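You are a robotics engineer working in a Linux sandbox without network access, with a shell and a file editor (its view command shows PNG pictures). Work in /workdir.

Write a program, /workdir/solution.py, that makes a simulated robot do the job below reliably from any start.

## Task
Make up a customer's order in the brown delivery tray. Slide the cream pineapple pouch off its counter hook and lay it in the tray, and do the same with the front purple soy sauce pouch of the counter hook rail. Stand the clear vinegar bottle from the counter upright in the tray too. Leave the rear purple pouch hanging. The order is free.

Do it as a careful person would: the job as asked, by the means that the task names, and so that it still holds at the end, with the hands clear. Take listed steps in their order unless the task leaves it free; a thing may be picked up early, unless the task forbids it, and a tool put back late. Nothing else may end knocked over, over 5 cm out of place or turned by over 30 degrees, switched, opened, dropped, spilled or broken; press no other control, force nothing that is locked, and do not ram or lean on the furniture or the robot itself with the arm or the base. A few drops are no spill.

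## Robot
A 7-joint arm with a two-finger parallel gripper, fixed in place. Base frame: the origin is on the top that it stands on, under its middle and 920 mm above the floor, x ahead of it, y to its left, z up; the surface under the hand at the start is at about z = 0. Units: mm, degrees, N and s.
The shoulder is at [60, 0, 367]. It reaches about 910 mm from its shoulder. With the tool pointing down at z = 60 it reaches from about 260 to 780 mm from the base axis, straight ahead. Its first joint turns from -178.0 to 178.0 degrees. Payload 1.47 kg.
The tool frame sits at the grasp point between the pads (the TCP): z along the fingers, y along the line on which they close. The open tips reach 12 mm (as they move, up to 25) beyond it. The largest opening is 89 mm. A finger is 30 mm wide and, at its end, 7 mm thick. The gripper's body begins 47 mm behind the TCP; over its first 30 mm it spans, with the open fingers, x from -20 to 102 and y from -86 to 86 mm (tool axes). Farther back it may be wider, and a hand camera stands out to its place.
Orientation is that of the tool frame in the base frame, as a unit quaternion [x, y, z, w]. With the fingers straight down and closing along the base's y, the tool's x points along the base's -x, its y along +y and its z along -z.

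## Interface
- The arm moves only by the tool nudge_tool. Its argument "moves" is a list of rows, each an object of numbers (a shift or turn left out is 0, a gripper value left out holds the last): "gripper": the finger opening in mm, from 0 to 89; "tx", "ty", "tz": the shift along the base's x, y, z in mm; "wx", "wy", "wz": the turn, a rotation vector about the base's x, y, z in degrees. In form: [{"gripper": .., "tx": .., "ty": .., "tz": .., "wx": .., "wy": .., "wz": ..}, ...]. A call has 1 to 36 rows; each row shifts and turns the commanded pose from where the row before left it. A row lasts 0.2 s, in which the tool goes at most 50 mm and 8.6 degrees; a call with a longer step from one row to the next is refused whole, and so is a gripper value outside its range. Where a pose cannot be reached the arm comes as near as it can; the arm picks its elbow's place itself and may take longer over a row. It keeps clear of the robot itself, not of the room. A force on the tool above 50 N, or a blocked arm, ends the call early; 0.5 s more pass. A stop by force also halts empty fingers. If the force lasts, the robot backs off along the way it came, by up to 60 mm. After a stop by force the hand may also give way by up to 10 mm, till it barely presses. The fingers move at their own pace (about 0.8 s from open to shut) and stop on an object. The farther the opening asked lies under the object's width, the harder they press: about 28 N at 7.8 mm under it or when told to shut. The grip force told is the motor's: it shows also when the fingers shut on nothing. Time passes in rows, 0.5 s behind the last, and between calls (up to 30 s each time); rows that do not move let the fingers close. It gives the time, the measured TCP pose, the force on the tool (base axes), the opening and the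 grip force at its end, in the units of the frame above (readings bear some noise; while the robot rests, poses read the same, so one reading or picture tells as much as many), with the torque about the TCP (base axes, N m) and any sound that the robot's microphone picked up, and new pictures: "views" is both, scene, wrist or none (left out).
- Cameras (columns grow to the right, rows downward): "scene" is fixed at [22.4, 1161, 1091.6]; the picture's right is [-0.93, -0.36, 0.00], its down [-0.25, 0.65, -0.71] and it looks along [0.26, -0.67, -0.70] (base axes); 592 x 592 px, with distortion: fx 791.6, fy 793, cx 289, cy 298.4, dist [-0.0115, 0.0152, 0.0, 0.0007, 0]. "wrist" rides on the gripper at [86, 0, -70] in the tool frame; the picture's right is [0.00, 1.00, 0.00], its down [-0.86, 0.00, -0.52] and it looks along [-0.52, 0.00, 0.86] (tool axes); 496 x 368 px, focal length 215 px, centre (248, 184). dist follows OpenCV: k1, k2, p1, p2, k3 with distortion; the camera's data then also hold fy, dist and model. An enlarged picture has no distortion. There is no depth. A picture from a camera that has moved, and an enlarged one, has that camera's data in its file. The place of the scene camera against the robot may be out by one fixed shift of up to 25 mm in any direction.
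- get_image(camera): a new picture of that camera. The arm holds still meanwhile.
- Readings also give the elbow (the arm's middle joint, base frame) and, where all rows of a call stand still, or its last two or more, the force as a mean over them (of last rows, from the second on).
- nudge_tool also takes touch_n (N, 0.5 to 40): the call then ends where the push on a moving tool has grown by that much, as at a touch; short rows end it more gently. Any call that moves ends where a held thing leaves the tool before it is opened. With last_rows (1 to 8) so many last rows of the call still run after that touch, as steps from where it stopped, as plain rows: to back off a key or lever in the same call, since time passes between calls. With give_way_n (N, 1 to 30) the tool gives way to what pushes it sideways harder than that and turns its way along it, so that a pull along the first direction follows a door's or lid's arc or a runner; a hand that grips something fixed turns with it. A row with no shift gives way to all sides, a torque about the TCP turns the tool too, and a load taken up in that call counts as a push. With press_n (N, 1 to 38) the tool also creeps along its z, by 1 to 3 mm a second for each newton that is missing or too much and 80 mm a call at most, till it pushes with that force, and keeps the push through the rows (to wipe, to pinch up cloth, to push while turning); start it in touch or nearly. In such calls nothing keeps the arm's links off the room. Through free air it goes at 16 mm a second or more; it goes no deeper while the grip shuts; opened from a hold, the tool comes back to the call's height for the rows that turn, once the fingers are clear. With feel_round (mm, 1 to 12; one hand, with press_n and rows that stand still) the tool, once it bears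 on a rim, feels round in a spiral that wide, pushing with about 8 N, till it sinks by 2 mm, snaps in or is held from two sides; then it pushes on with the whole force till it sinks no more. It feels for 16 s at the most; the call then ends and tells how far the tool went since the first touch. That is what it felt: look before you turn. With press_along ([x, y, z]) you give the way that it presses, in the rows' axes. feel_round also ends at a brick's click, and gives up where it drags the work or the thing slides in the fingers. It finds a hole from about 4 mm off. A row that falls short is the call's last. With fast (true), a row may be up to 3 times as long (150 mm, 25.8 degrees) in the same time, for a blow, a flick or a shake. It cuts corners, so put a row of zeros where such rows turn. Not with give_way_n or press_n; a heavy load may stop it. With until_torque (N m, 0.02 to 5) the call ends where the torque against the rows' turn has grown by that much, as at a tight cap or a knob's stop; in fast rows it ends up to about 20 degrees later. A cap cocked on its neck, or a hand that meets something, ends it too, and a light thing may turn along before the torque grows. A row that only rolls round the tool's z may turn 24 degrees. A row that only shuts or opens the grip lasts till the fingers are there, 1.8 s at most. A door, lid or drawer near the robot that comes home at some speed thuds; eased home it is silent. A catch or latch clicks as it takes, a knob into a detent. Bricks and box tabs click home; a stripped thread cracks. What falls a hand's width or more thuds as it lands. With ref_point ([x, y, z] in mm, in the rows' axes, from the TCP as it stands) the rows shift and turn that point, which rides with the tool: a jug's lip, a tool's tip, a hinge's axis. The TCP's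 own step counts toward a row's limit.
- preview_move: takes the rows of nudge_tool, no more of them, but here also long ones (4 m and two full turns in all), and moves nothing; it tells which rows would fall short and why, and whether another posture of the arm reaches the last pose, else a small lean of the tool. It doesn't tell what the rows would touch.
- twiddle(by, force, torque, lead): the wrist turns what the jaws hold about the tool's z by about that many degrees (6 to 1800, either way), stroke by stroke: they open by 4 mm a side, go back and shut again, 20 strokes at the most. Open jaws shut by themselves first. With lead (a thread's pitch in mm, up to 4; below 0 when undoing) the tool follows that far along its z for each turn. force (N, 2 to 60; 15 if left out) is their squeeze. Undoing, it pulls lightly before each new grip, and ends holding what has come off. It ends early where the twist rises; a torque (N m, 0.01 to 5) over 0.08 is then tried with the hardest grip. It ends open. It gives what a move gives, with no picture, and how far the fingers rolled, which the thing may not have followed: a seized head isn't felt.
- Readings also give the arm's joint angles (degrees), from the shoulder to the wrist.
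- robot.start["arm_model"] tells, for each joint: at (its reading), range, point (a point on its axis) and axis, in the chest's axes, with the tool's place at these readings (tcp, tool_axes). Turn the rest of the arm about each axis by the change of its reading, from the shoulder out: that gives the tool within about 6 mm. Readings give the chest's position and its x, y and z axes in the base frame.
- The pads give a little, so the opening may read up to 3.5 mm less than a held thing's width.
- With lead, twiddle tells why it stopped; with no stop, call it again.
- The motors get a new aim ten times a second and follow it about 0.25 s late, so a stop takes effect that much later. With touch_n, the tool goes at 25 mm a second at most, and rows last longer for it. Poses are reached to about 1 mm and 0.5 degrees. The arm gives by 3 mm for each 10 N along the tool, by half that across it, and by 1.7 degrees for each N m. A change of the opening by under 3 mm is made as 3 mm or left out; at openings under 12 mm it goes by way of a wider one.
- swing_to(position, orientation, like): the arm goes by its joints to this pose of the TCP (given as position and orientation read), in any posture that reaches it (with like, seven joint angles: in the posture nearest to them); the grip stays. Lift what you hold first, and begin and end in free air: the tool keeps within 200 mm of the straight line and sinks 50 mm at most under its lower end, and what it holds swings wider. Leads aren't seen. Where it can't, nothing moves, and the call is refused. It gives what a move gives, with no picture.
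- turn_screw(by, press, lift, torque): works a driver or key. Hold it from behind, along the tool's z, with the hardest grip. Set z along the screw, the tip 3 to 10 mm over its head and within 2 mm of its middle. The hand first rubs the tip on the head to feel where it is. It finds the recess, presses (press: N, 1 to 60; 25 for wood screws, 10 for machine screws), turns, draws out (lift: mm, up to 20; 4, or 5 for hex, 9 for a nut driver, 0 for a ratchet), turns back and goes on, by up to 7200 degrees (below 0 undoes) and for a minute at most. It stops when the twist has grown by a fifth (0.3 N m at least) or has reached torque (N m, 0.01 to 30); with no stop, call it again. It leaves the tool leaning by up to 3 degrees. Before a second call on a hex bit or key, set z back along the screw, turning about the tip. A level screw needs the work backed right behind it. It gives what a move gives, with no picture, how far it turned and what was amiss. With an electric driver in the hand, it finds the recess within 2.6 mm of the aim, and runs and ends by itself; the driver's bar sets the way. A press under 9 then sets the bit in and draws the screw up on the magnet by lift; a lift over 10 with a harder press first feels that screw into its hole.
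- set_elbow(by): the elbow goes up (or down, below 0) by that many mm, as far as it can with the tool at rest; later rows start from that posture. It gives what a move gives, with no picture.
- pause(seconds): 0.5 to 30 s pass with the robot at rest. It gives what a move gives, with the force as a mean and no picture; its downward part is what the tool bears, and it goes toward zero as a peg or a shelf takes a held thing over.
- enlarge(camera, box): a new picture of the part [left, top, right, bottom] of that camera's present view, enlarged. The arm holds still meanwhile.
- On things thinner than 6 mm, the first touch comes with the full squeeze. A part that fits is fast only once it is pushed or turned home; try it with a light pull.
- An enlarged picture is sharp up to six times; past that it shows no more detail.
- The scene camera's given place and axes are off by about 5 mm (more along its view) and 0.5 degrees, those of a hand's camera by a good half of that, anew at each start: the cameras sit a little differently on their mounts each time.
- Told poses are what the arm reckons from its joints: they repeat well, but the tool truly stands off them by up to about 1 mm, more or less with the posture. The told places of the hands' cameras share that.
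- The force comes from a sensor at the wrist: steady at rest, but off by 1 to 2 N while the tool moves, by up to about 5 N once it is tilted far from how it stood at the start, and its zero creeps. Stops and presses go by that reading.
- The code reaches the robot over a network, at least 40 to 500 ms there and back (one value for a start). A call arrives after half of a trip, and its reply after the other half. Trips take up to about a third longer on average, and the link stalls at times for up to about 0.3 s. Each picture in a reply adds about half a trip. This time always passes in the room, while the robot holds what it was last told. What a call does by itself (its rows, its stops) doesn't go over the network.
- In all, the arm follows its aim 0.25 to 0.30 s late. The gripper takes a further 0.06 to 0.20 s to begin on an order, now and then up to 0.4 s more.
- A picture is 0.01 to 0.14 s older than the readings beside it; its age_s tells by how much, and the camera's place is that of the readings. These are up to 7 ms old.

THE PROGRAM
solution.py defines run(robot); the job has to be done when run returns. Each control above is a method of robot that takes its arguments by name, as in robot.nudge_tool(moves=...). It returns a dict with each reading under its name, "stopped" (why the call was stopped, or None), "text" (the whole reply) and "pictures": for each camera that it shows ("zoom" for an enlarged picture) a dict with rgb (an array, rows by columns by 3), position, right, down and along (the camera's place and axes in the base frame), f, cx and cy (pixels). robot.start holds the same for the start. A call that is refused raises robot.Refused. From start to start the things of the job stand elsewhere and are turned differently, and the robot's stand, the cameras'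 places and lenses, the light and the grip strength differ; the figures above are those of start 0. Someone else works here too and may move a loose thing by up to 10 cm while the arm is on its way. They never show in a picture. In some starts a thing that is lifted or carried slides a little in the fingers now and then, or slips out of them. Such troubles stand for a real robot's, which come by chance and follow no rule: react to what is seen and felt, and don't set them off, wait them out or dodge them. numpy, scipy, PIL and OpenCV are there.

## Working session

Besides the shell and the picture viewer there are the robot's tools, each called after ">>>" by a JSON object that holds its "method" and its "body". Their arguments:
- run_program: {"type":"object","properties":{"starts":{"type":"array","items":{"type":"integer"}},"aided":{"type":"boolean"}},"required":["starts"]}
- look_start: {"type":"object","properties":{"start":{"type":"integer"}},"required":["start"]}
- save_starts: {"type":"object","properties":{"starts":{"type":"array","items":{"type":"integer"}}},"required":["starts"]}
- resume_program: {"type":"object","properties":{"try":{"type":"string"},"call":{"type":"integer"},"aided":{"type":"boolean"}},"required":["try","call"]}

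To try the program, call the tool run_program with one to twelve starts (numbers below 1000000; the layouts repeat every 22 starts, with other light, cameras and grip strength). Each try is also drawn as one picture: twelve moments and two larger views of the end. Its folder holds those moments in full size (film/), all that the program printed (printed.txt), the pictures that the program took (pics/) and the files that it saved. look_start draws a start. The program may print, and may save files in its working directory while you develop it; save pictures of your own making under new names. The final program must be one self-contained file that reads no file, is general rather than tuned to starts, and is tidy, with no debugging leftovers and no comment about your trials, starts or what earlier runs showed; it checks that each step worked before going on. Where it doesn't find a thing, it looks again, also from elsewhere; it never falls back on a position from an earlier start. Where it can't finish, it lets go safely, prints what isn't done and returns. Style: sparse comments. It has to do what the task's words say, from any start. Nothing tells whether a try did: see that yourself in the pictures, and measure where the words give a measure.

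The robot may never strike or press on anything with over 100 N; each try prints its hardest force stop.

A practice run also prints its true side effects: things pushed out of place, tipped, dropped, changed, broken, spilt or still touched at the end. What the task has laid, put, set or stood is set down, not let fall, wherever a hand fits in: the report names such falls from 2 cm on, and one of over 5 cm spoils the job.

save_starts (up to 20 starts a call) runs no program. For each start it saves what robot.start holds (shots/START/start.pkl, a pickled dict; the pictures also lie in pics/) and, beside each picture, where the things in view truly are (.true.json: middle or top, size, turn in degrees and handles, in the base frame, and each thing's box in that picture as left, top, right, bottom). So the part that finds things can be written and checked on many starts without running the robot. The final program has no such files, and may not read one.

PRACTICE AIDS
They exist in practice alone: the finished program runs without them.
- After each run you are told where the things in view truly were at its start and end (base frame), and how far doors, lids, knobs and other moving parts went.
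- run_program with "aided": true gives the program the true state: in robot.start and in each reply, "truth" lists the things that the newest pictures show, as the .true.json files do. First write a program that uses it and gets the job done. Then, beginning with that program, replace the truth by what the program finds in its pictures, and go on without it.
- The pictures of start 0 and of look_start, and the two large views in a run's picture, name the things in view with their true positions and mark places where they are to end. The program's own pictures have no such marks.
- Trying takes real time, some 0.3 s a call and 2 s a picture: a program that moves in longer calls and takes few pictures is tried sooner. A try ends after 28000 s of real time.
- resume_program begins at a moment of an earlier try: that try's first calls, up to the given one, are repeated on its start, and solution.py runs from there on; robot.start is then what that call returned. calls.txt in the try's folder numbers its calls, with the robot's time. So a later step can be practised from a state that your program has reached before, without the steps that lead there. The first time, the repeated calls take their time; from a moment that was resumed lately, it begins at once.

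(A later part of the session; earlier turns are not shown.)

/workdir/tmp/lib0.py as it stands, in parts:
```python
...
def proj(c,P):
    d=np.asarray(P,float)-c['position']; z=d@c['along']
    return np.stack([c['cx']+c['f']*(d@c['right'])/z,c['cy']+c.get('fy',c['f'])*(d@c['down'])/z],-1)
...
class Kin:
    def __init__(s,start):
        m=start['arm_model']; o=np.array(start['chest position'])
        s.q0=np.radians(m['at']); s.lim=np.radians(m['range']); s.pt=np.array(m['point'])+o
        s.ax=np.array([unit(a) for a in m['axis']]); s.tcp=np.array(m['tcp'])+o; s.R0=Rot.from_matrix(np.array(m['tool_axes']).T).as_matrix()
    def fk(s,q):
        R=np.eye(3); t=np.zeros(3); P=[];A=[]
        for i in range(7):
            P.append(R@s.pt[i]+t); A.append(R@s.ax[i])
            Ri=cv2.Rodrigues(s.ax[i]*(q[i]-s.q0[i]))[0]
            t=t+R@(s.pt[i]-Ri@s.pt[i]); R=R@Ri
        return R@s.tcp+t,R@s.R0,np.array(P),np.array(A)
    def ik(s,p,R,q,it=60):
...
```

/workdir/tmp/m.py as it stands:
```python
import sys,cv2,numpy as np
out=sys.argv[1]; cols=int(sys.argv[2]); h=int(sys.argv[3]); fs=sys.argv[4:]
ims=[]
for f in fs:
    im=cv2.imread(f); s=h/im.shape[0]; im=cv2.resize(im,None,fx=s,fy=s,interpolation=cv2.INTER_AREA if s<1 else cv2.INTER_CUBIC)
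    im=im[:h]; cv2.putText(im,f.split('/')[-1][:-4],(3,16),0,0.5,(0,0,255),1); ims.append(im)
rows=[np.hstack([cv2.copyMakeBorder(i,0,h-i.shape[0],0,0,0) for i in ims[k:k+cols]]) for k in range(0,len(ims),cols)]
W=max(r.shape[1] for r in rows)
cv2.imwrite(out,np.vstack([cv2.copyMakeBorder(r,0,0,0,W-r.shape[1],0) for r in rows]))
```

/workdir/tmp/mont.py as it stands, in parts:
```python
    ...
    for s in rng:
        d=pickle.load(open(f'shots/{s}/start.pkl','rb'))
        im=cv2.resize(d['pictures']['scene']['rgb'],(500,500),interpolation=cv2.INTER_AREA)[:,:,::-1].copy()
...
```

>>> {"method": "run_program", "body": {"starts": [0], "aided": true}}

```text
start 0: the program ran to its end; ended at 33 s after 25 calls; force stops 0; side effects: none; picture: runs/006_start0/film.png
truly, at the start (base frame, mm): soy sauce pouch middle [508.0, 597.0, 194.0], turned -89.0 degrees; delivery tray top [240.0, 320.0, 4.0], turned 0.0 degrees; pineapple pouch middle [544.0, 290.0, 216.0], turned -89.0 degrees; vinegar bottle middle [575.0, 143.0, 94.0], turned 2.0 degrees; delivery tray middle [240.0, 320.0, 20.0], turned 0.0 degrees; coconut milk pouch middle [225.0, 650.0, 9.0], turned -84.0 degrees
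truly, at the end (base frame, mm): soy sauce pouch middle [508.0, 597.0, 194.0], turned -89.0 degrees; delivery tray top [240.0, 320.0, 4.0], turned 0.0 degrees; pineapple pouch middle [544.0, 289.0, 209.0]; vinegar bottle middle [575.0, 143.0, 94.0], turned 2.0 degrees; first counter hook middle [486.0, 590.0, 294.0], turned -90.0 degrees; soy sauce pouch middle [543.0, 597.0, 192.0], turned -88.0 degrees; third counter hook middle [486.0, 290.0, 295.0], turned -90.0 degrees; dark roast coffee packet middle [470.0, 780.0, 8.0], turned -80.0 degrees; delivery tray middle [240.0, 320.0, 20.0], turned 0.0 degrees; coconut milk pouch middle [225.0, 650.0, 9.0], turned -84.0 degrees
at [250.2, 349.6, 450.2] want [250. 350. 450.] rot err 0.2 F [0.3, 0.1, -0.2] w 89.0 0.0 q [70.3, -15.6, -7.5, 112.7, -1.9, 82.8, -116.8]
plan [  51.4   17.3    0.8   74.3   -3.6   85.8 -127.6]
time: 3.8 | position: [421.1, 440.0, 456.0] | orientation: [0.0, 0.999, -0.002, 0.034] | ft_force: [0.0, 0.2, -0.4] | moment: [-0.04, -0.01, 0.0] | grip_width: 89.0 | grip_force: 0.1 | joint angles: [50.2, 17.7, 2.2, 73.8, -3.9, 86.3, -127.5] | elbow: [147.2, 107.9, 630.0] | chest position: [0.2, 0.1, 366.9] | chest axes: [[1.0, -0.0001, 0.0], [0.0001, 1.0, 0.0], [0.0, 0.0, 1.0]]
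at [410.8, 440.5, 332.1] want [410.5 440.  330.9] rot err 0.49 F [-1.6, -1.0, -1.3] w 89.0 0.0 q [58.2, 7.0, 2.2, 115.6, -42.9, 47.0, -92.5]
at [420.5, 439.6, 456.1] want [420.9 440.  456.5] rot err 0.16 F [0.1, -0.1, 0.0] w 89.0 0.0 q [49.2, 17.2, 3.8, 74.5, -4.5, 85.8, -127.2]
at [401.0, 120.0, 404.2] want [401.2 120.  404.7] rot err 0.27 F [-0.4, -0.2, -0.7] w 89.0 0.0 q [37.5, -35.4, -11.8, 139.2, -15.2, 62.7, -147.5]
at [421.7, 299.2, 457.1] want [420.9 300.  456.5] rot err 0.35 F [0.1, 0.1, -0.4] w 89.0 0.2 q [45.1, -4.3, -3.8, 101.2, -3.3, 80.0, -138.6]
plan [ 54.3   8.2   2.9 106.5 -33.8  52.4  75.1]
time: 24.4 | position: [442.2, 440.3, 375.5] | orientation: [0.964, 0.0, 0.266, 0.001] | ft_force: [-1.1, -0.9, -1.5] | moment: [0.09, -0.23, 0.09] | grip_width: 89.0 | grip_force: 0.1 | joint angles: [53.3, 8.3, 4.0, 106.3, -33.7, 52.6, 75.0] | elbow: [113.0, 76.9, 649.1] | chest position: [0.1, 0.1, 366.9] | chest axes: [[1.0, 0.0, 0.0], [0.0, 1.0, 0.0], [0.0, 0.0, 1.0]]
STOP stopped in row 13: the arm was blocked (forearm on something outside); the commanded pose is now the measured one
at [477.8, 490.9, 310.7] want [480.  494.3 303.3] rot err 5.11 F [-0.9, -0.6, -2.3] w 89.0 0.0 q [37.8, 45.5, -12.3, 100.9, -64.2, -68.8, 37.1]
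```

```bash
cd /workdir && ls runs/006_start0/pics/*.png | tr '\n' ' '; python3 tmp/m.py tmp/v.png 4 368 runs/006_start0/pics/*zoom*.png
```

```text
runs/006_start0/pics/000_scene.png runs/006_start0/pics/000_wrist.png runs/006_start0/pics/003_wrist.png runs/006_start0/pics/004_zoom.png runs/006_start0/pics/005_zoom.png runs/006_start0/pics/008_wrist.png runs/006_start0/pics/009_zoom.png runs/006_start0/pics/010_zoom.png runs/006_start0/pics/014_wrist.png runs/006_start0/pics/015_zoom.png runs/006_start0/pics/016_zoom.png runs/006_start0/pics/017_zoom.png runs/006_start0/pics/022_wrist.png runs/006_start0/pics/023_zoom.png runs/006_start0/pics/024_zoom.png runs/006_start0/pics/027_wrist.png runs/006_start0/pics/028_zoom.png runs/006_start0/pics/029_zoom.png runs/006_start0/pics/030_zoom.png 
```

View /workdir/tmp/v.png

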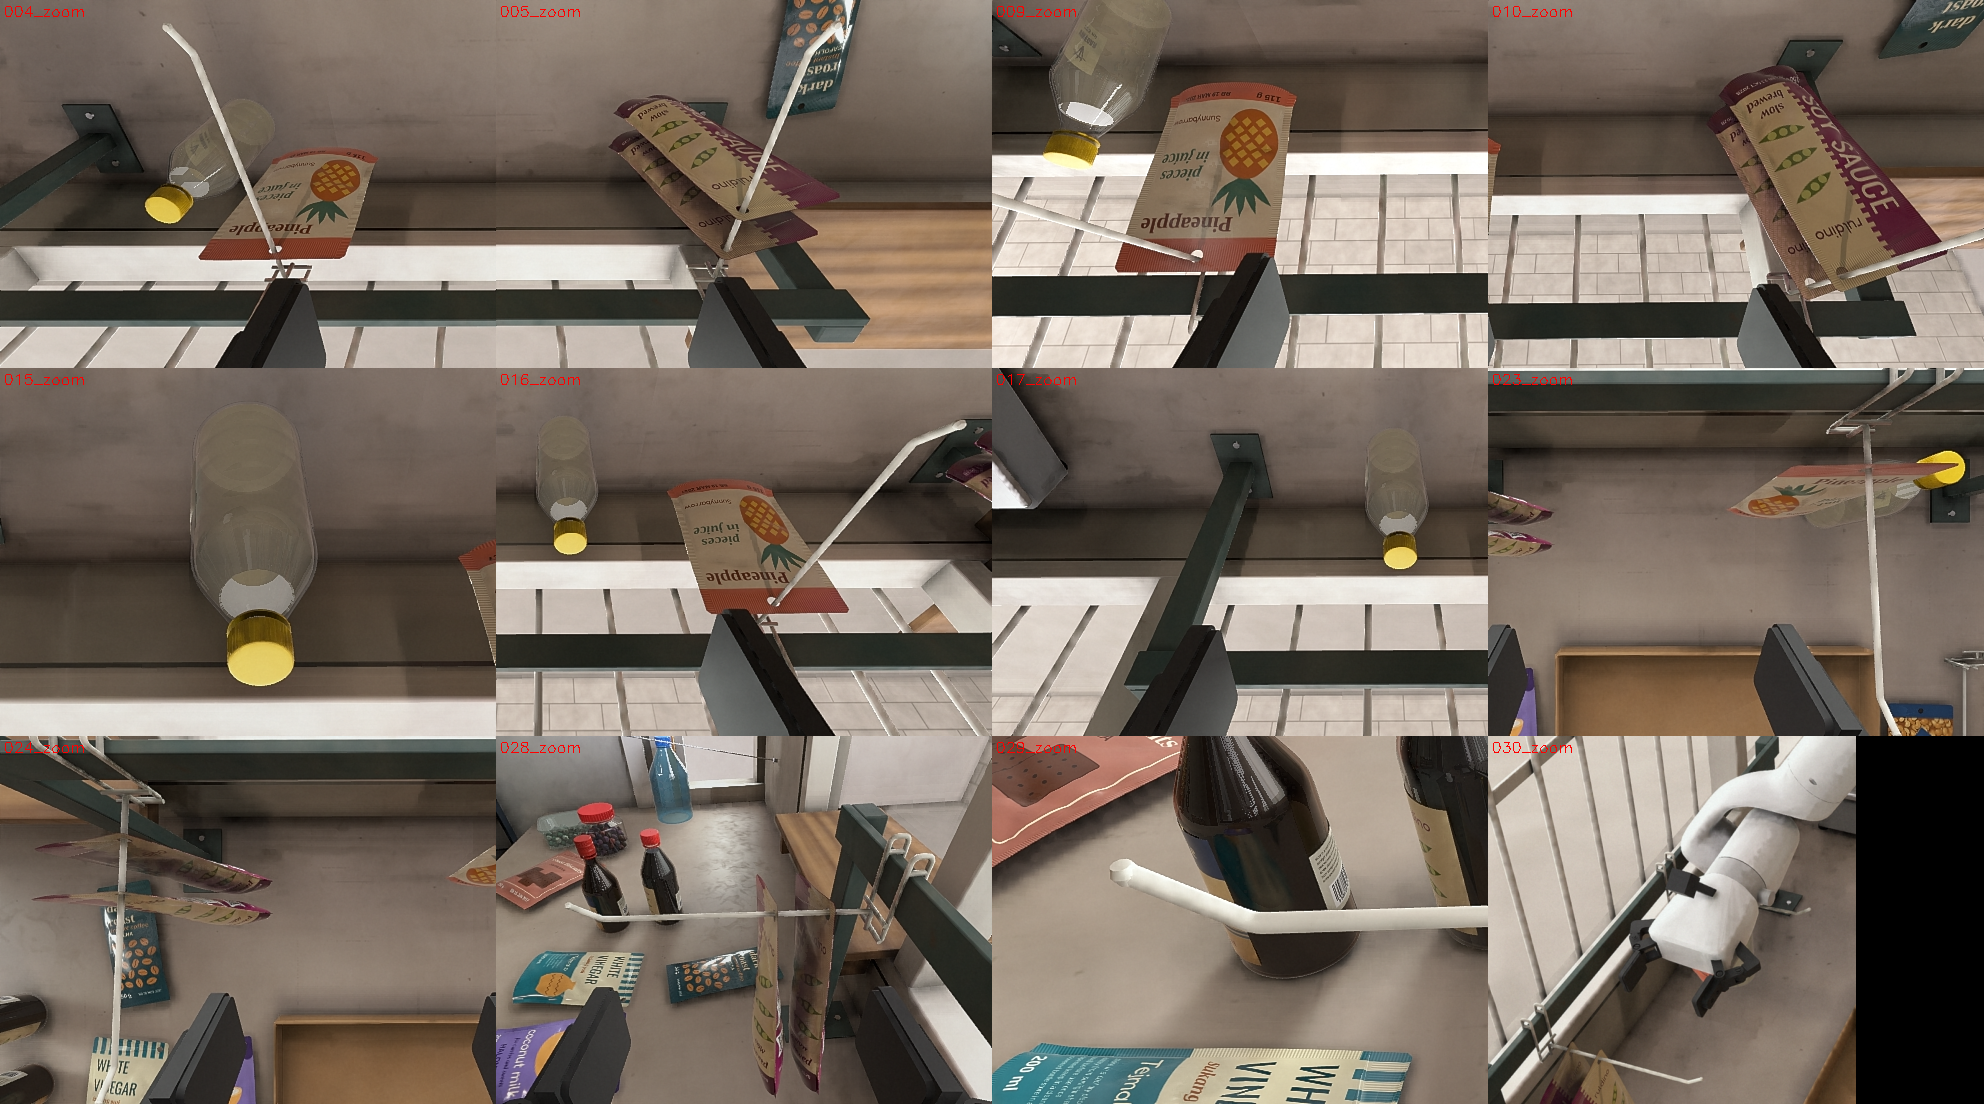

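View /workdir/runs/006_start0/film.png

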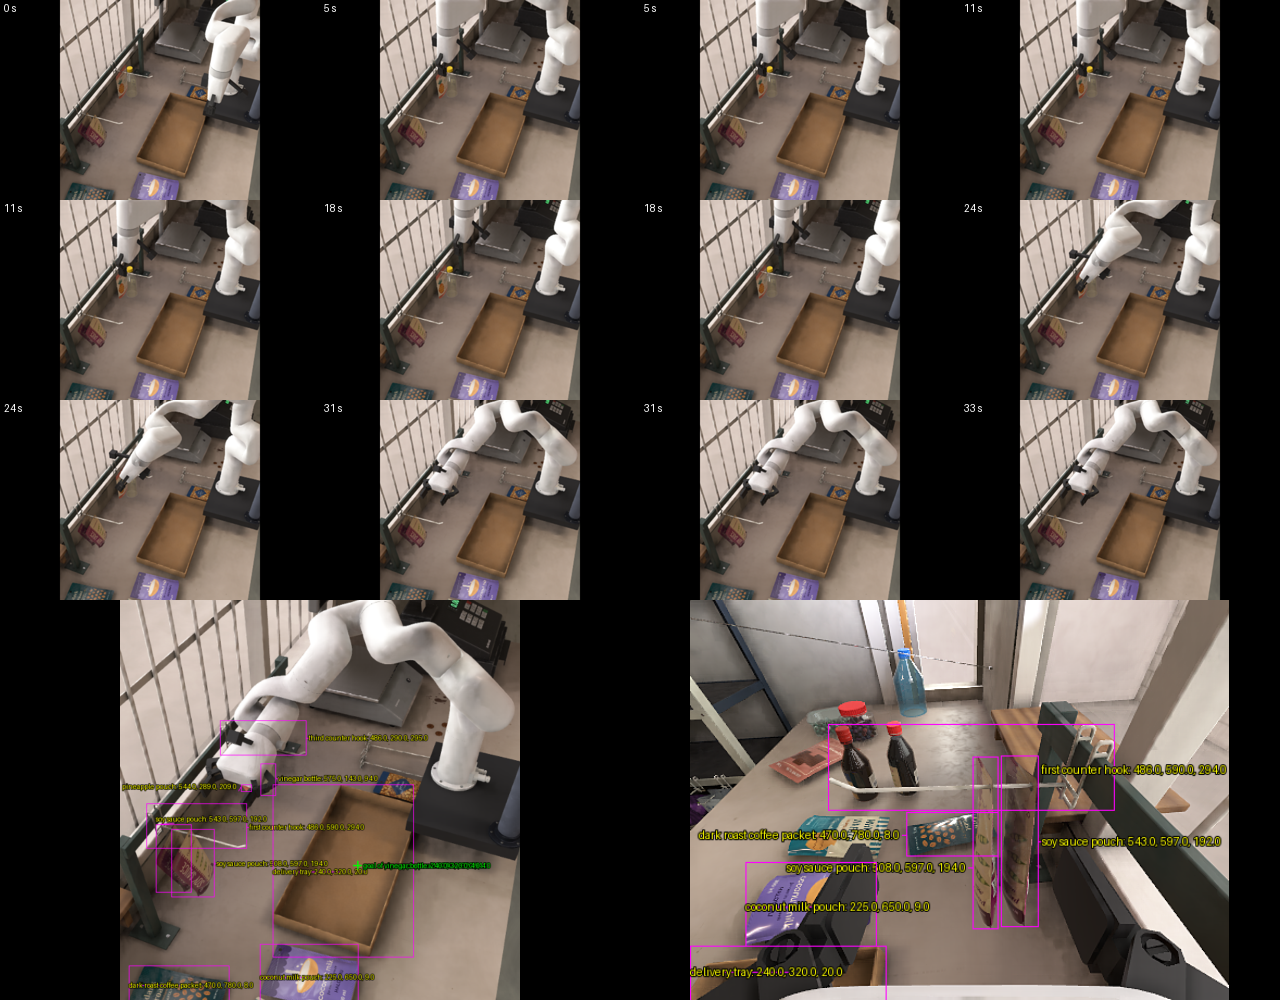

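```bash
cd /workdir && cat >> tmp/lib0.py <<'E'
def ray(c,u):
    u=np.asarray(u,float)
    d=np.asarray(c['along'])+np.multiply.outer((u[...,0]-c['cx'])/c['f'],c['right'])+np.multiply.outer((u[...,1]-c['cy'])/c.get('fy',c['f']),c['down'])
    return d/np.linalg.norm(d,axis=-1,keepdims=True)
def tri(*obs):
    A=np.zeros((3,3));b=np.zeros(3)
    for c,u in obs:
        d=ray(c,u); M=np.eye(3)-np.outer(d,d); A+=M; b+=M@c['position']
    P=np.linalg.solve(A,b)
    return P,[round(float(np.linalg.norm(np.cross(P-c['position'],ray(c,u)))),1) for c,u in obs]
def load(path):
    import json
    c=json.load(open(path+'.json'))
    for k in('position','right','down','along'): c[k]=np.array(c[k])
    c['rgb']=cv2.imread(path+'.png')[:,:,::-1].copy(); return c
E
cat > tmp/t1.py <<'E'
exec(open('tmp/lib0.py').read())
np.set_printoptions(precision=1,suppress=True,linewidth=150)
C={n:load(f'runs/006_start0/pics/{n:03d}_zoom') for n in (4,5,9,10,15,16,17,23,24,28,29)}
def T(name,*o): print(name,*tri(*[(C[n],u) for n,u in o]))
T('pine tip',(4,(166,27)),(16,(465,58)))
T('pine bend',(4,(193,54)),(16,(417,76)),(23,(393,332)))
T('pine hole',(4,(277,253)),(16,(276,237)),(9,(205,258)),(23,(380,100)))
T('soy tip',(5,(342,28)),(28,(73,170)),(29,(129,136)))
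T('soy bend',(5,(313,54)),(28,(104,183)),(29,(260,185)))
T('soy root',(28,(372,176)),(24,(125,64)))
T('soy hole',(5,(245,211)),(28,(278,179)),(24,(121,160)),(10,(355,276)))
T('pine corner -y',(4,(199,260)),(9,(122,271)),(16,(209,246)))
T('pine corner +y',(4,(346,260)),(16,(353,245)))
T('pine bot -y',(4,(272,155)),(9,(180,90)),(16,(171,118)))
T('pine bot +y',(4,(378,153)),(9,(298,90)),(16,(272,119)))
T('cap top',(15,(260,292)),(4,(167,207)),(16,(74,174)),(17,(408,191)))
for n,u in ((17,(219,66)),(17,(266,66)),(17,(281,130)),(4,(62,104)),(4,(113,104)),(4,(143,172)),(10,(297,40)),(10,(353,40))):
    d=ray(C[n],u); print(n,u,C[n]['position']+d*(4-C[n]['position'][2])/d[2])
# rail edges as lines along y: intersect in the x-z plane
for n,us in ((4,((20,291),(20,322))),(9,((20,274),(20,313))),(16,((20,265),(20,298))),(23,((100,3),(100,20),(100,52)))):
    for u in us:
        d=ray(C[n],u); o=C[n]['position']; print(n,u,'z at x=568,575,585,592',[round(o[2]+d[2]*(x-o[0])/d[0],1) for x in (568,575,585,592)])
E
python3 tmp/t1.py; python3 tmp/m.py tmp/v.png 2 736 runs/006_start0/pics/0{28,29,24,15}_zoom.png
```

```text
pine tip [385.  292.9 304. ] [0.3, 0.3]
pine bend [400.6 291.5 293.5] [2.4, 0.8, 2.3]
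pine hole [545.9 292.7 283.2] [2.9, 1.3, 1.5, 3.8]
soy tip [385.1 592.6 300.5] [2.4, 1.2, 1.3]
soy bend [401.2 591.4 289.6] [1.9, 1.4, 0.8]
soy root [566.3 582.1 286.5] [1.2, 1.2]
soy hole [507.3 590.4 283.8] [1.9, 2.6, 3.0, 2.2]
pine corner -y [548.5 240.4 289.7] [1.2, 1.1, 0.5]
pine corner +y [547.7 346.6 289.5] [0.4, 0.4]
pine bot -y [543.5 241.7 145.8] [1.9, 1.1, 1.0]
pine bot +y [541.8 341.5 147.1] [2.1, 1.9, 0.6]
cap top [579.8 146.3 186.7] [0.5, 1.7, 0.3, 2.3]
17 (219, 66) [552.6 -79.8   4. ]
17 (266, 66) [552.6 -21.7   4. ]
17 (281, 130) [652.6 -21.3   4. ]
4 (62, 104) [553.3 -78.8   4. ]
4 (113, 104) [553.2 -15.1   4. ]
4 (143, 172) [653.  -21.1   4. ]
10 (297, 40) [549.9 640.9   4. ]
10 (353, 40) [550.  703.6   4. ]
4 (20, 291) z at x=568,575,585,592 [np.float64(301.2), np.float64(294.7), np.float64(285.5), np.float64(279.0)]
4 (20, 322) z at x=568,575,585,592 [np.float64(328.6), np.float64(322.9), np.float64(314.9), np.float64(309.2)]
9 (20, 274) z at x=568,575,585,592 [np.float64(288.3), np.float64(287.0), np.float64(285.1), np.float64(283.8)]
9 (20, 313) z at x=568,575,585,592 [np.float64(314.8), np.float64(314.2), np.float64(313.3), np.float64(312.6)]
16 (20, 265) z at x=568,575,585,592 [np.float64(293.7), np.float64(289.7), np.float64(283.9), np.float64(279.8)]
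16 (20, 298) z at x=568,575,585,592 [np.float64(320.5), np.float64(317.2), np.float64(312.4), np.float64(309.0)]
23 (100, 3) z at x=568,575,585,592 [np.float64(341.6), np.float64(330.7), np.float64(315.1), np.float64(304.1)]
23 (100, 20) z at x=568,575,585,592 [np.float64(328.6), np.float64(316.6), np.float64(299.5), np.float64(287.5)]
23 (100, 52) z at x=568,575,585,592 [np.float64(295.9), np.float64(281.3), np.float64(260.4), np.float64(245.8)]
```

View /workdir/tmp/v.png

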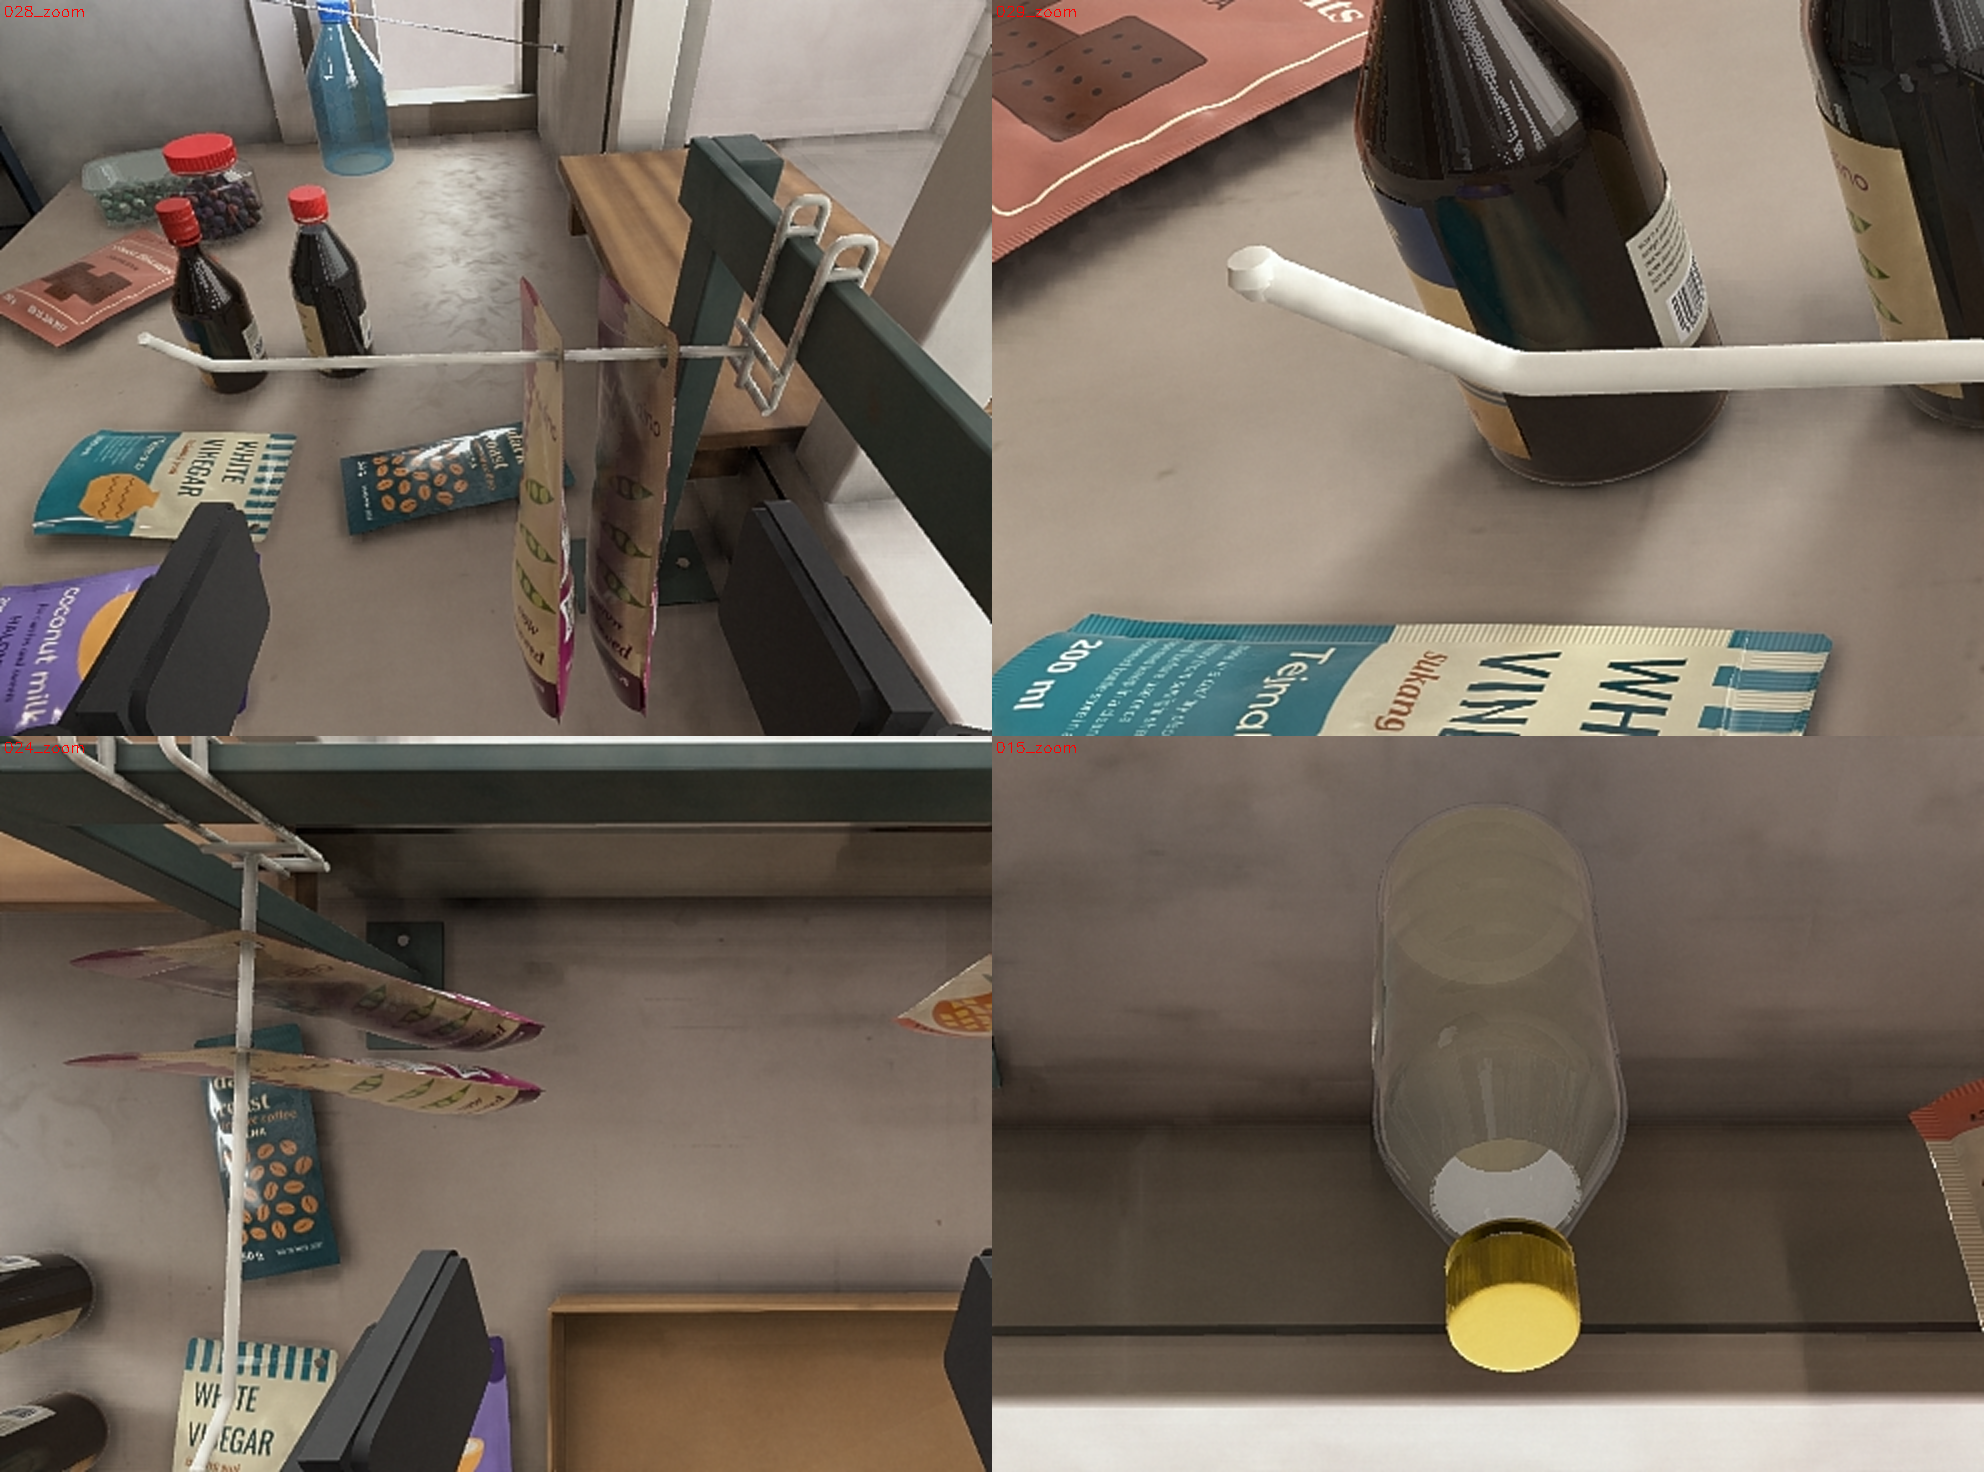

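```bash
cd /workdir && cat > tmp/k.py <<'E'
exec(open('tmp/lib0.py').read())
np.set_printoptions(precision=1,suppress=True,linewidth=150)
d=pickle.load(open('shots/9/start.pkl','rb')); K=Kin(d)
seqs=[[d['joint angles'],[54.4, 6.0, 3.7, 92.9, -0.3, 81.3, -121.9],[13.1, 24.2, 43.4, 112.6, -41.5, 8.1, -175.6]],
[[80.9, -10.1, 5.8, 121.6, 1.1, 68.4, -93.8],[70.3, -15.6, -7.5, 112.7, -1.9, 82.8, -116.8]],
[[50.2, 17.7, 2.2, 73.8, -3.9, 86.3, -127.5],[58.2, 7.0, 2.2, 115.6, -42.9, 47.0, -92.5],[49.2, 17.2, 3.8, 74.5, -4.5, 85.8, -127.2],[37.5, -35.4, -11.8, 139.2, -15.2, 62.7, -147.5],[45.1, -4.3, -3.8, 101.2, -3.3, 80.0, -138.6]],
[[53.3, 8.3, 4.0, 106.3, -33.7, 52.6, 75.0],[37.8, 45.5, -12.3, 100.9, -64.2, -68.8, 37.1]]]
for s in seqs:
    for a,b in zip(s,s[1:]):
        q=np.radians(a); p0,R0=K.fk(q)[:2]; p1,R1,P1,_=K.fk(np.radians(b)); w=Rot.from_matrix(R1@R0.T).as_rotvec()
        for t in np.linspace(0,1,30): q,ok=K.ik(p0+t*(p1-p0),Rot.from_rotvec(w*t).as_matrix()@R0,q)
        print(np.degrees(q),b,ok,np.linalg.norm(K.fk(q)[2][3]-P1[3]).round())
E
python3 tmp/k.py
cat > tmp/top.py <<'E'
exec(open('tmp/lib0.py').read())
import sys
def ortho(c,z,x0=-400,x1=800,y0=-600,y1=1000,s=2):
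    X,Y=np.meshgrid(np.arange(x1,x0,-s),np.arange(y1,y0,-s),indexing='ij')
    u=proj(c,np.stack([X,Y,np.full_like(X,z)],-1)).astype(np.float32)
    im=cv2.remap(c['rgb'],u[...,0],u[...,1],cv2.INTER_LINEAR)[:,:,::-1].copy()
    for x in range(x0,x1,100): cv2.line(im,(0,(x1-x)//s),(2000,(x1-x)//s),(0,255,255),1); cv2.putText(im,str(x),(2,(x1-x)//s-2),0,0.4,(0,0,255),1)
    for y in range(y0,y1,100): cv2.line(im,((y1-y)//s,0),((y1-y)//s,2000),(0,255,255),1); cv2.putText(im,str(y),((y1-y)//s+2,12),0,0.4,(0,0,255),1)
    return im
g=lambda s,c:pickle.load(open(f'shots/{s}/start.pkl','rb'))['pictures'][c]
cv2.imwrite('tmp/v.png',np.vstack([np.hstack([ortho(g(0,'wrist'),100),ortho(g(22,'scene'),100)]),np.hstack([ortho(g(8,'wrist'),0),ortho(g(3,'scene'),100)])]))
E
python3 tmp/top.py
```

```text
[  55.     6.     3.1   92.9   -0.2   81.3 -122. ] [54.4, 6.0, 3.7, 92.9, -0.3, 81.3, -121.9] True 0.0
[  12.7   24.4   43.9  112.5  -42.3    8.3 -175. ] [13.1, 24.2, 43.4, 112.6, -41.5, 8.1, -175.6] True 1.0
[  71.8  -15.7   -8.8  112.7   -2.3   82.8 -116.5] [70.3, -15.6, -7.5, 112.7, -1.9, 82.8, -116.8] True 2.0
[ 59.    7.    1.3 115.6 -42.7  46.9 -92.6] [58.2, 7.0, 2.2, 115.6, -42.9, 47.0, -92.5] True 0.0
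[  49.9   17.1    2.9   74.6   -4.2   85.7 -127.4] [49.2, 17.2, 3.8, 74.5, -4.5, 85.8, -127.2] True 1.0
[  36.4  -35.3  -10.9  139.3  -14.5   62.5 -148.1] [37.5, -35.4, -11.8, 139.2, -15.2, 62.7, -147.5] True 3.0
[  45.4   -4.3   -4.1  101.2   -3.3   80.  -138.6] [45.1, -4.3, -3.8, 101.2, -3.3, 80.0, -138.6] True 0.0
[ -19.8   79.5   79.9   92.2 -175.   -15.    94.1] [37.8, 45.5, -12.3, 100.9, -64.2, -68.8, 37.1] True 245.0
```

View /workdir/tmp/v.png

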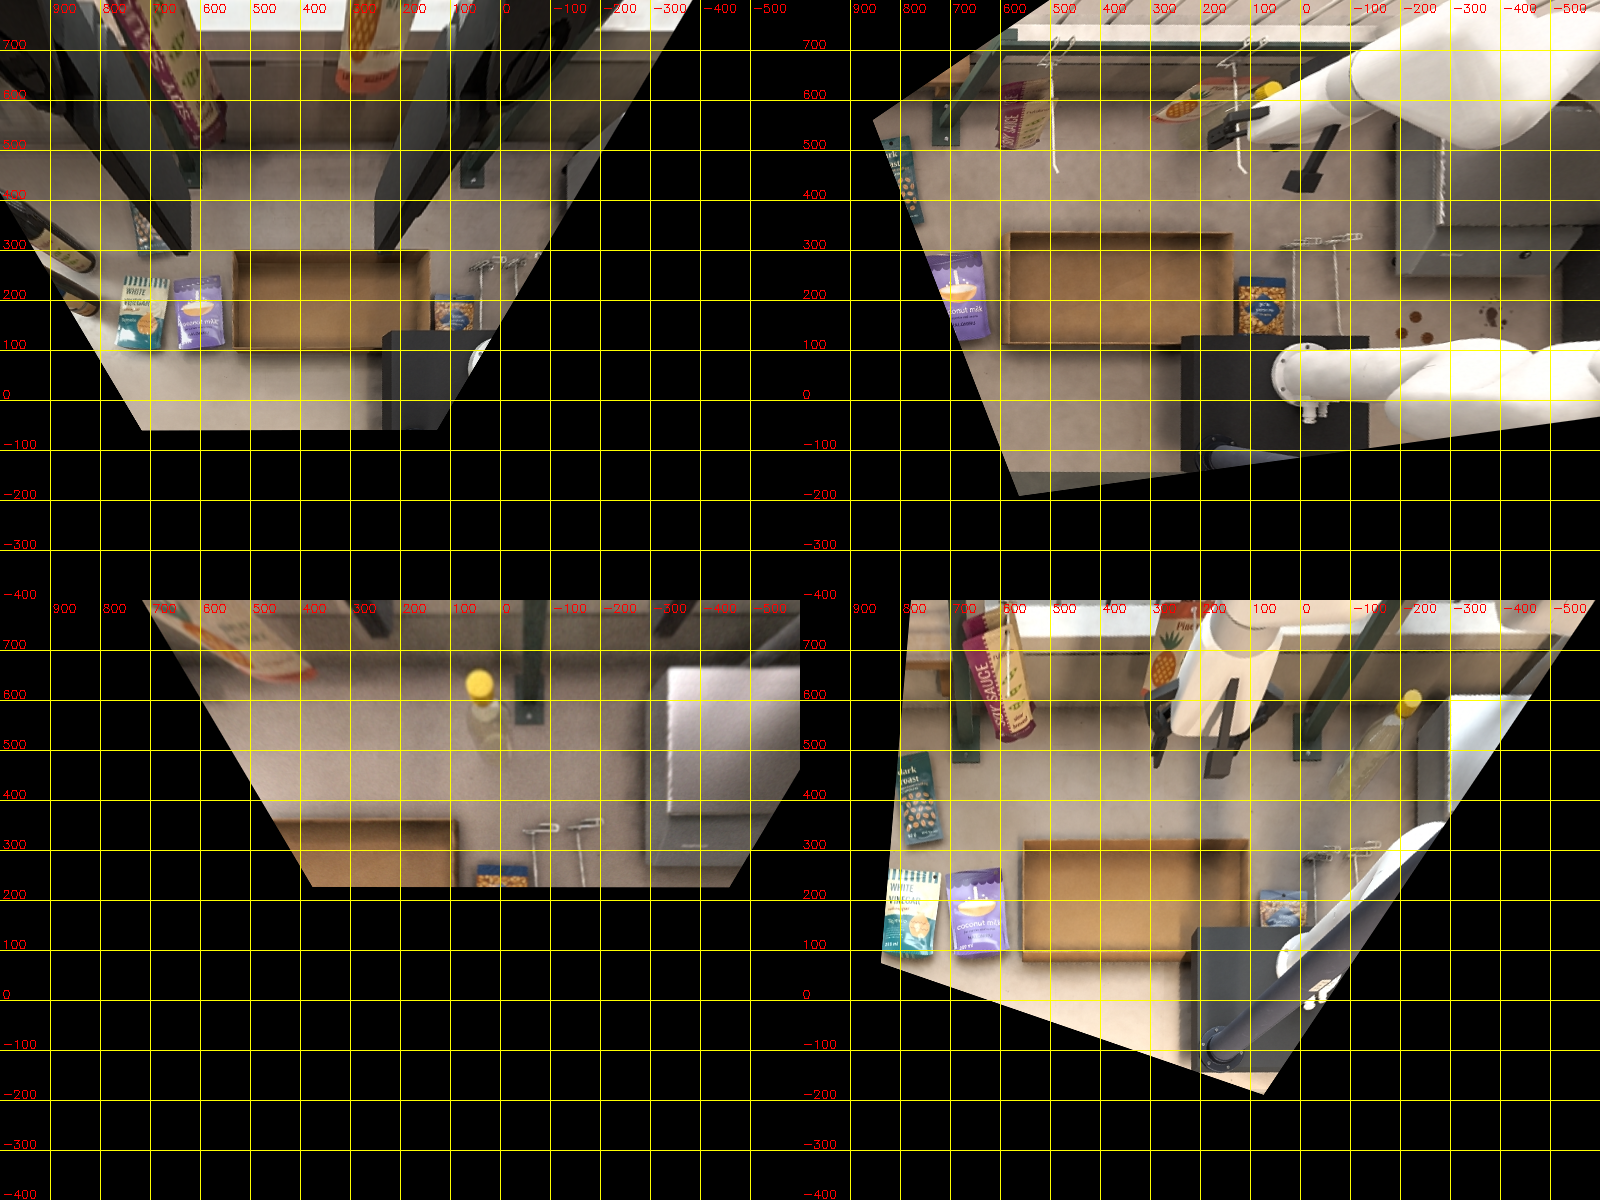

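```bash
mkdir -p /workdir/src && cd /workdir && cat > src/a_geom.py <<'E'
"""Makes up the order: the vinegar bottle, the front soy pouch and the pineapple pouch go into the tray."""
from itertools import product

import cv2
import numpy as np
from scipy import ndimage, optimize
from scipy.spatial.transform import Rotation

UP = np.array([0.0, 0.0, 1.0])


class Trouble(Exception):
    """A step did not work."""


# ---------------------------------------------------------------- geometry

def unit(v):
    v = np.asarray(v, float)
    return v / np.linalg.norm(v, axis=-1, keepdims=True)


def heading(degrees):
    return np.array([np.cos(np.radians(degrees)), np.sin(np.radians(degrees)), 0.0])


def azimuth(v):
    return np.degrees(np.arctan2(v[1], v[0]))


def turn(axis, degrees):
    return Rotation.from_rotvec(unit(axis) * np.radians(degrees)).as_matrix()


def axes(z, y):
    z = unit(z)
    y = unit(y - z * np.dot(y, z))
    return np.column_stack([np.cross(y, z), y, z])


def pose(position, rotation=None):
    T = np.eye(4)
    T[:3, 3] = position
    if rotation is not None:
        T[:3, :3] = rotation
    return T


def shifted(T, by):
    T = T.copy()
    T[..., :3, 3] += by
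    return T


def apply(T, points):
    return np.asarray(points, float) @ np.swapaxes(T[..., :3, :3], -1, -2) + (
        T[:3, 3] if T.ndim == 2 else T[..., None, :3, 3])


def difference(A, B):
    """Shift (mm) and rotation vector (rad), in base axes, that take pose A to pose B."""
    R = B[..., :3, :3] @ np.swapaxes(A[..., :3, :3], -1, -2)
    return B[..., :3, 3] - A[..., :3, 3], Rotation.from_matrix(R).as_rotvec()


def between(A, B, share):
    shift, spin = difference(A, B)
    T = shifted(A, shift * share)
    T[..., :3, :3] = Rotation.from_rotvec(spin * share).as_matrix() @ A[..., :3, :3]
    return T


def box(T, half, radius=0.0):
    """An obstacle: a box with half sizes `half` at pose T, grown by `radius`."""
    return T, np.asarray(half, float), radius


def rod(a, b, radius):
    a, b = np.asarray(a, float), np.asarray(b, float)
    return box(pose((a + b) / 2, axes(b - a, np.array([0.3, 0.8, 0.1]))), (0, 0, np.linalg.norm(b - a) / 2), radius)


def gap(balls, radii, obstacles):
    """Least distance from each set of balls to the obstacles."""
    least = np.full(balls.shape[:-2], 1e3)
    for T, half, radius in obstacles:
        d = np.abs((balls - T[:3, 3]) @ T[:3, :3]) - half
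        outside = np.maximum(d, 0)
        distance = np.sqrt(np.einsum('...i,...i', outside, outside)) - radius - radii
        least = np.minimum(least, distance.min(-1))
    return least


def ball_grid(xs, ys, zs, radius):
    return np.array([(x, y, z, radius) for x, y, z in product(xs, ys, zs)], float)


E
cat > src/b_model.py <<'E'
# ---------------------------------------------------------------- model of the robot

CAMERA_IN_TOOL = pose((86, 0, -70), axes((-0.5165, 0, 0.8563), np.array([-0.8563, 0, -0.5165])))
ROBOT_STAND = [box(pose((0, 48, 50)), (142, 192, 52)), rod((-100, 172, 100), (-100, 172, 1000), 36),
               rod((60, 0, 100), (60, 0, 370), 68)]


def tip_reach(opening):
    """How far the finger tips stand beyond the TCP."""
    return 25 - 13 * (opening / 89) ** 2.2


def finger_balls(opening):
    y, z = opening / 2, tip_reach(opening)
    return np.vstack([ball_grid((-10, 0, 10), (-y - 3.5, y + 3.5), (z - 4,), 4.5),
                      ball_grid((-8, 8), (-y - 6, y + 6), (z - 17, z - 31), 8)])


def hand_balls(opening):
    y, z = opening / 2, tip_reach(opening)
    wide = 39 + 0.4 * opening
    return np.vstack([ball_grid((0,), (-y - 10, y + 10), (z - 49,), 15),
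                      ball_grid((0,), (-wide, wide), (z - 76,), 14),
                      ball_grid((0,), (-32, 0, 32), (-70,), 22),
                      ball_grid((-6, 6), (-22, 22), (-95, -124), 31),
                      [(-40, 0, -105, 22), (92, 0, -76, 25), (66, 0, -106, 14), (48, 0, -124, 16),
                       (0, 0, -165, 48)]])


class Model:
    """Kinematics and a ball model of the arm; works on whole batches of postures (radians)."""

    def __init__(self, start):
        m = start['arm_model']
        chest = np.array(start['chest position'])
        self.limits = np.radians(m['range'])
        self.axis, self.point = unit(m['axis']), np.array(m['point']) + chest
        tool = pose(m['tcp'] + chest, Rotation.from_matrix(np.array(m['tool_axes']).T).as_matrix())
        # Re-express the chain about the posture with all joints at zero.
        straight = self.links(-np.radians(m['at']))
        self.tool = straight[6] @ tool
        self.point = np.array([apply(T, p) for T, p in zip(straight, self.point)])
        self.axis = np.array([T[:3, :3] @ a for T, a in zip(straight, self.axis)])
        shoulder, elbow, wrist, flange = self.point[[1, 3, 5, 6]]
        self.arm_balls = [(1, shoulder + (0, 0, 110), 80), (1, shoulder + (0, 0, 190), 62),
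                          (2, elbow - (25, 0, 40), 66), (3, elbow + (0, 35, 0), 62), (3, elbow - (0, 35, 0), 62),
                          (3, wrist - (-15, 0, 285), 68), (3, wrist - (0, 0, 220), 52),
                          (4, wrist - (0, 0, 160), 50), (4, wrist - (0, -25, 110), 48),
                          (4, wrist - (0, -55, 55), 42), (4, wrist + (0, 48, 0), 46),
                          (5, wrist - (0, 10, 0), 50), (5, flange - (0, 0, 98), 48), (5, flange - (0, 0, 55), 46)]

    def links(self, q):
        q = np.asarray(q, float)
        T, chain = np.eye(4), []
        for i, (axis, point) in enumerate(zip(self.axis, self.point)):
            K = np.cross(np.eye(3), axis)
            angle = q[..., i, None, None]
            step = np.zeros(q.shape[:-1] + (4, 4))
            step[..., :3, :3] = np.eye(3) + np.sin(angle) * K + (1 - np.cos(angle)) * (K @ K)
            step[..., :3, 3] = point - step[..., :3, :3] @ point
            step[..., 3, 3] = 1
            T = T @ step
            chain.append(T)
        return chain

    def tcp(self, q):
        return self.links(q)[6] @ self.tool

    def solve(self, goal, q, rounds):
        """Least-norm steps toward the goal poses, as the arm itself takes them."""
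        for k in range(rounds + 1):
            chain = self.links(q)
            T = chain[6] @ self.tool
            shift, spin = difference(T, goal)
            error = np.concatenate([shift / 300, spin], -1)
            if k == rounds:
                return q, np.linalg.norm(error, axis=-1) < 0.004
            axis = np.stack([L[:, :3, :3] @ a for L, a in zip(chain, self.axis)], 1)
            point = np.stack([L[:, :3, :3] @ p + L[:, :3, 3] for L, p in zip(chain, self.point)], 1)
            J = np.concatenate([np.cross(axis, T[:, None, :3, 3] - point) / 300, axis], -1)
            step = (J @ np.linalg.solve(np.swapaxes(J, 1, 2) @ J + 1e-3 * np.eye(6), error[..., None]))[..., 0]
            step /= np.maximum(1, np.abs(step).max(-1, keepdims=True) / 0.35)
            q = np.clip(q + step, *self.limits.T)

    def postures(self, goals):
        """Elbow-up postures that reach the goals: (index of the goal, posture)."""
        wrist = goals[:, :3, 3] - 247 * goals[:, :3, 2] - self.point[1]
        reach = np.clip(np.linalg.norm(wrist, axis=1), 200, 620)
        seeds = []
        for swivel, flip in product((-0.7, 0, 0.7), (False, True)):
            q = np.zeros((len(goals), 7))
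            inner = np.arccos(reach / 650)
            q[:, 0] = np.arctan2(wrist[:, 1], wrist[:, 0]) - 0.8 * swivel
            q[:, 1] = np.arctan2(np.hypot(wrist[:, 0], wrist[:, 1]), wrist[:, 2]) - inner - 0.18
            q[:, 2] = swivel
            q[:, 3] = 2 * inner + 0.4
            M = np.swapaxes(self.links(q)[3][:, :3, :3], 1, 2) @ goals[:, :3, :3] @ self.tool[:3, :3].T
            sign = -1 if flip else 1
            q[:, 4] = np.arctan2(sign * M[:, 1, 2], sign * M[:, 0, 2])
            q[:, 5] = sign * np.arccos(np.clip(M[:, 2, 2], -1, 1))
            q[:, 6] = np.arctan2(sign * M[:, 2, 1], -sign * M[:, 2, 0])
            seeds.append(np.clip(q, *self.limits.T))
        index = np.tile(np.arange(len(goals)), len(seeds))
        q, reached = self.solve(goals[index], np.vstack(seeds), 12)
        return index[reached], q[reached]

    def comfort(self, q):
        """Degrees to the nearest joint limit, stretched elbow or straight wrist."""
        spare = np.minimum(q - self.limits[:, 0], self.limits[:, 1] - q).min(-1)
        return np.degrees(np.minimum(spare, np.minimum(q[..., 3] - 0.5, np.abs(q[..., 5]) - 0.1)))

    def clearance(self, q, opening, obstacles, load=None, near=()):
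        """Least gap of the robot and its load to the obstacles; the fingers and load may touch those in `near`."""
        chain = self.links(q)
        T = chain[6] @ self.tool
        arm = np.stack([chain[i][..., :3, :3] @ p + chain[i][..., :3, 3] for i, p, _ in self.arm_balls], -2)
        arm_radii = np.array([r for _, _, r in self.arm_balls], float)
        hand, ends = hand_balls(opening), finger_balls(opening)
        if load is not None:
            ends = np.vstack([ends, load])
        everything = list(obstacles) + list(near)
        return np.min([gap(arm, arm_radii + 8, everything), gap(arm[..., 7:, :], arm_radii[7:], ROBOT_STAND),
                       gap(apply(T, hand[:, :3]), hand[:, 3], everything + ROBOT_STAND),
                       gap(apply(T, ends[:, :3]), ends[:, 3], list(obstacles) + ROBOT_STAND)], 0)


E
cat > tmp/ov.py <<'E'
exec(open('tmp/lib0.py').read())
exec(open('src/a_geom.py').read()+open('src/b_model.py').read())
M=Model(pickle.load(open('shots/9/start.pkl','rb')))
def draw(c,q,w,s=1,off=(0,0,0),crop=None):
    im=cv2.resize(c['rgb'][:,:,::-1],None,fx=s,fy=s,interpolation=cv2.INTER_CUBIC)
    ch=M.links(np.radians(q)); T=ch[6]@M.tool
    B=[(apply(ch[i],p),r,(0,0,255)) for i,p,r in M.arm_balls]+[(apply(T,b[:3]),b[3],(0,255,0)) for b in np.vstack([hand_balls(w),finger_balls(w)])]
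    for P,r,col in B:
        P=P+off; u=(proj(c,P)+0.5)*s; z=(P-c['position'])@c['along']
        cv2.circle(im,(int(u[0]),int(u[1])),int(r*c['f']/z*s),col,1,cv2.LINE_AA)
    return cv2.resize(im,(650,650),interpolation=cv2.INTER_AREA)
ims=[]
q=[13.2, 24.2, 43.4, 112.7, -41.4, 8.0, -175.5]
for n,w in ((6,89),(10,0)): ims.append(draw(load(f'runs/005_start9/pics/{n:03d}_zoom'),q,w))
ims.append(draw(load('runs/006_start0/pics/030_zoom'),[37.8, 45.5, -12.3, 100.9, -64.2, -68.8, 37.1],89))
for s in (0,3,22):
    d=pickle.load(open(f'shots/{s}/start.pkl','rb')); ims.append(draw(d['pictures']['scene'],d['joint angles'],89))
cv2.imwrite('tmp/v.png',np.vstack([np.hstack(ims[:3]),np.hstack(ims[3:])]))
E
python3 tmp/ov.py
```

```text
(no output)
```

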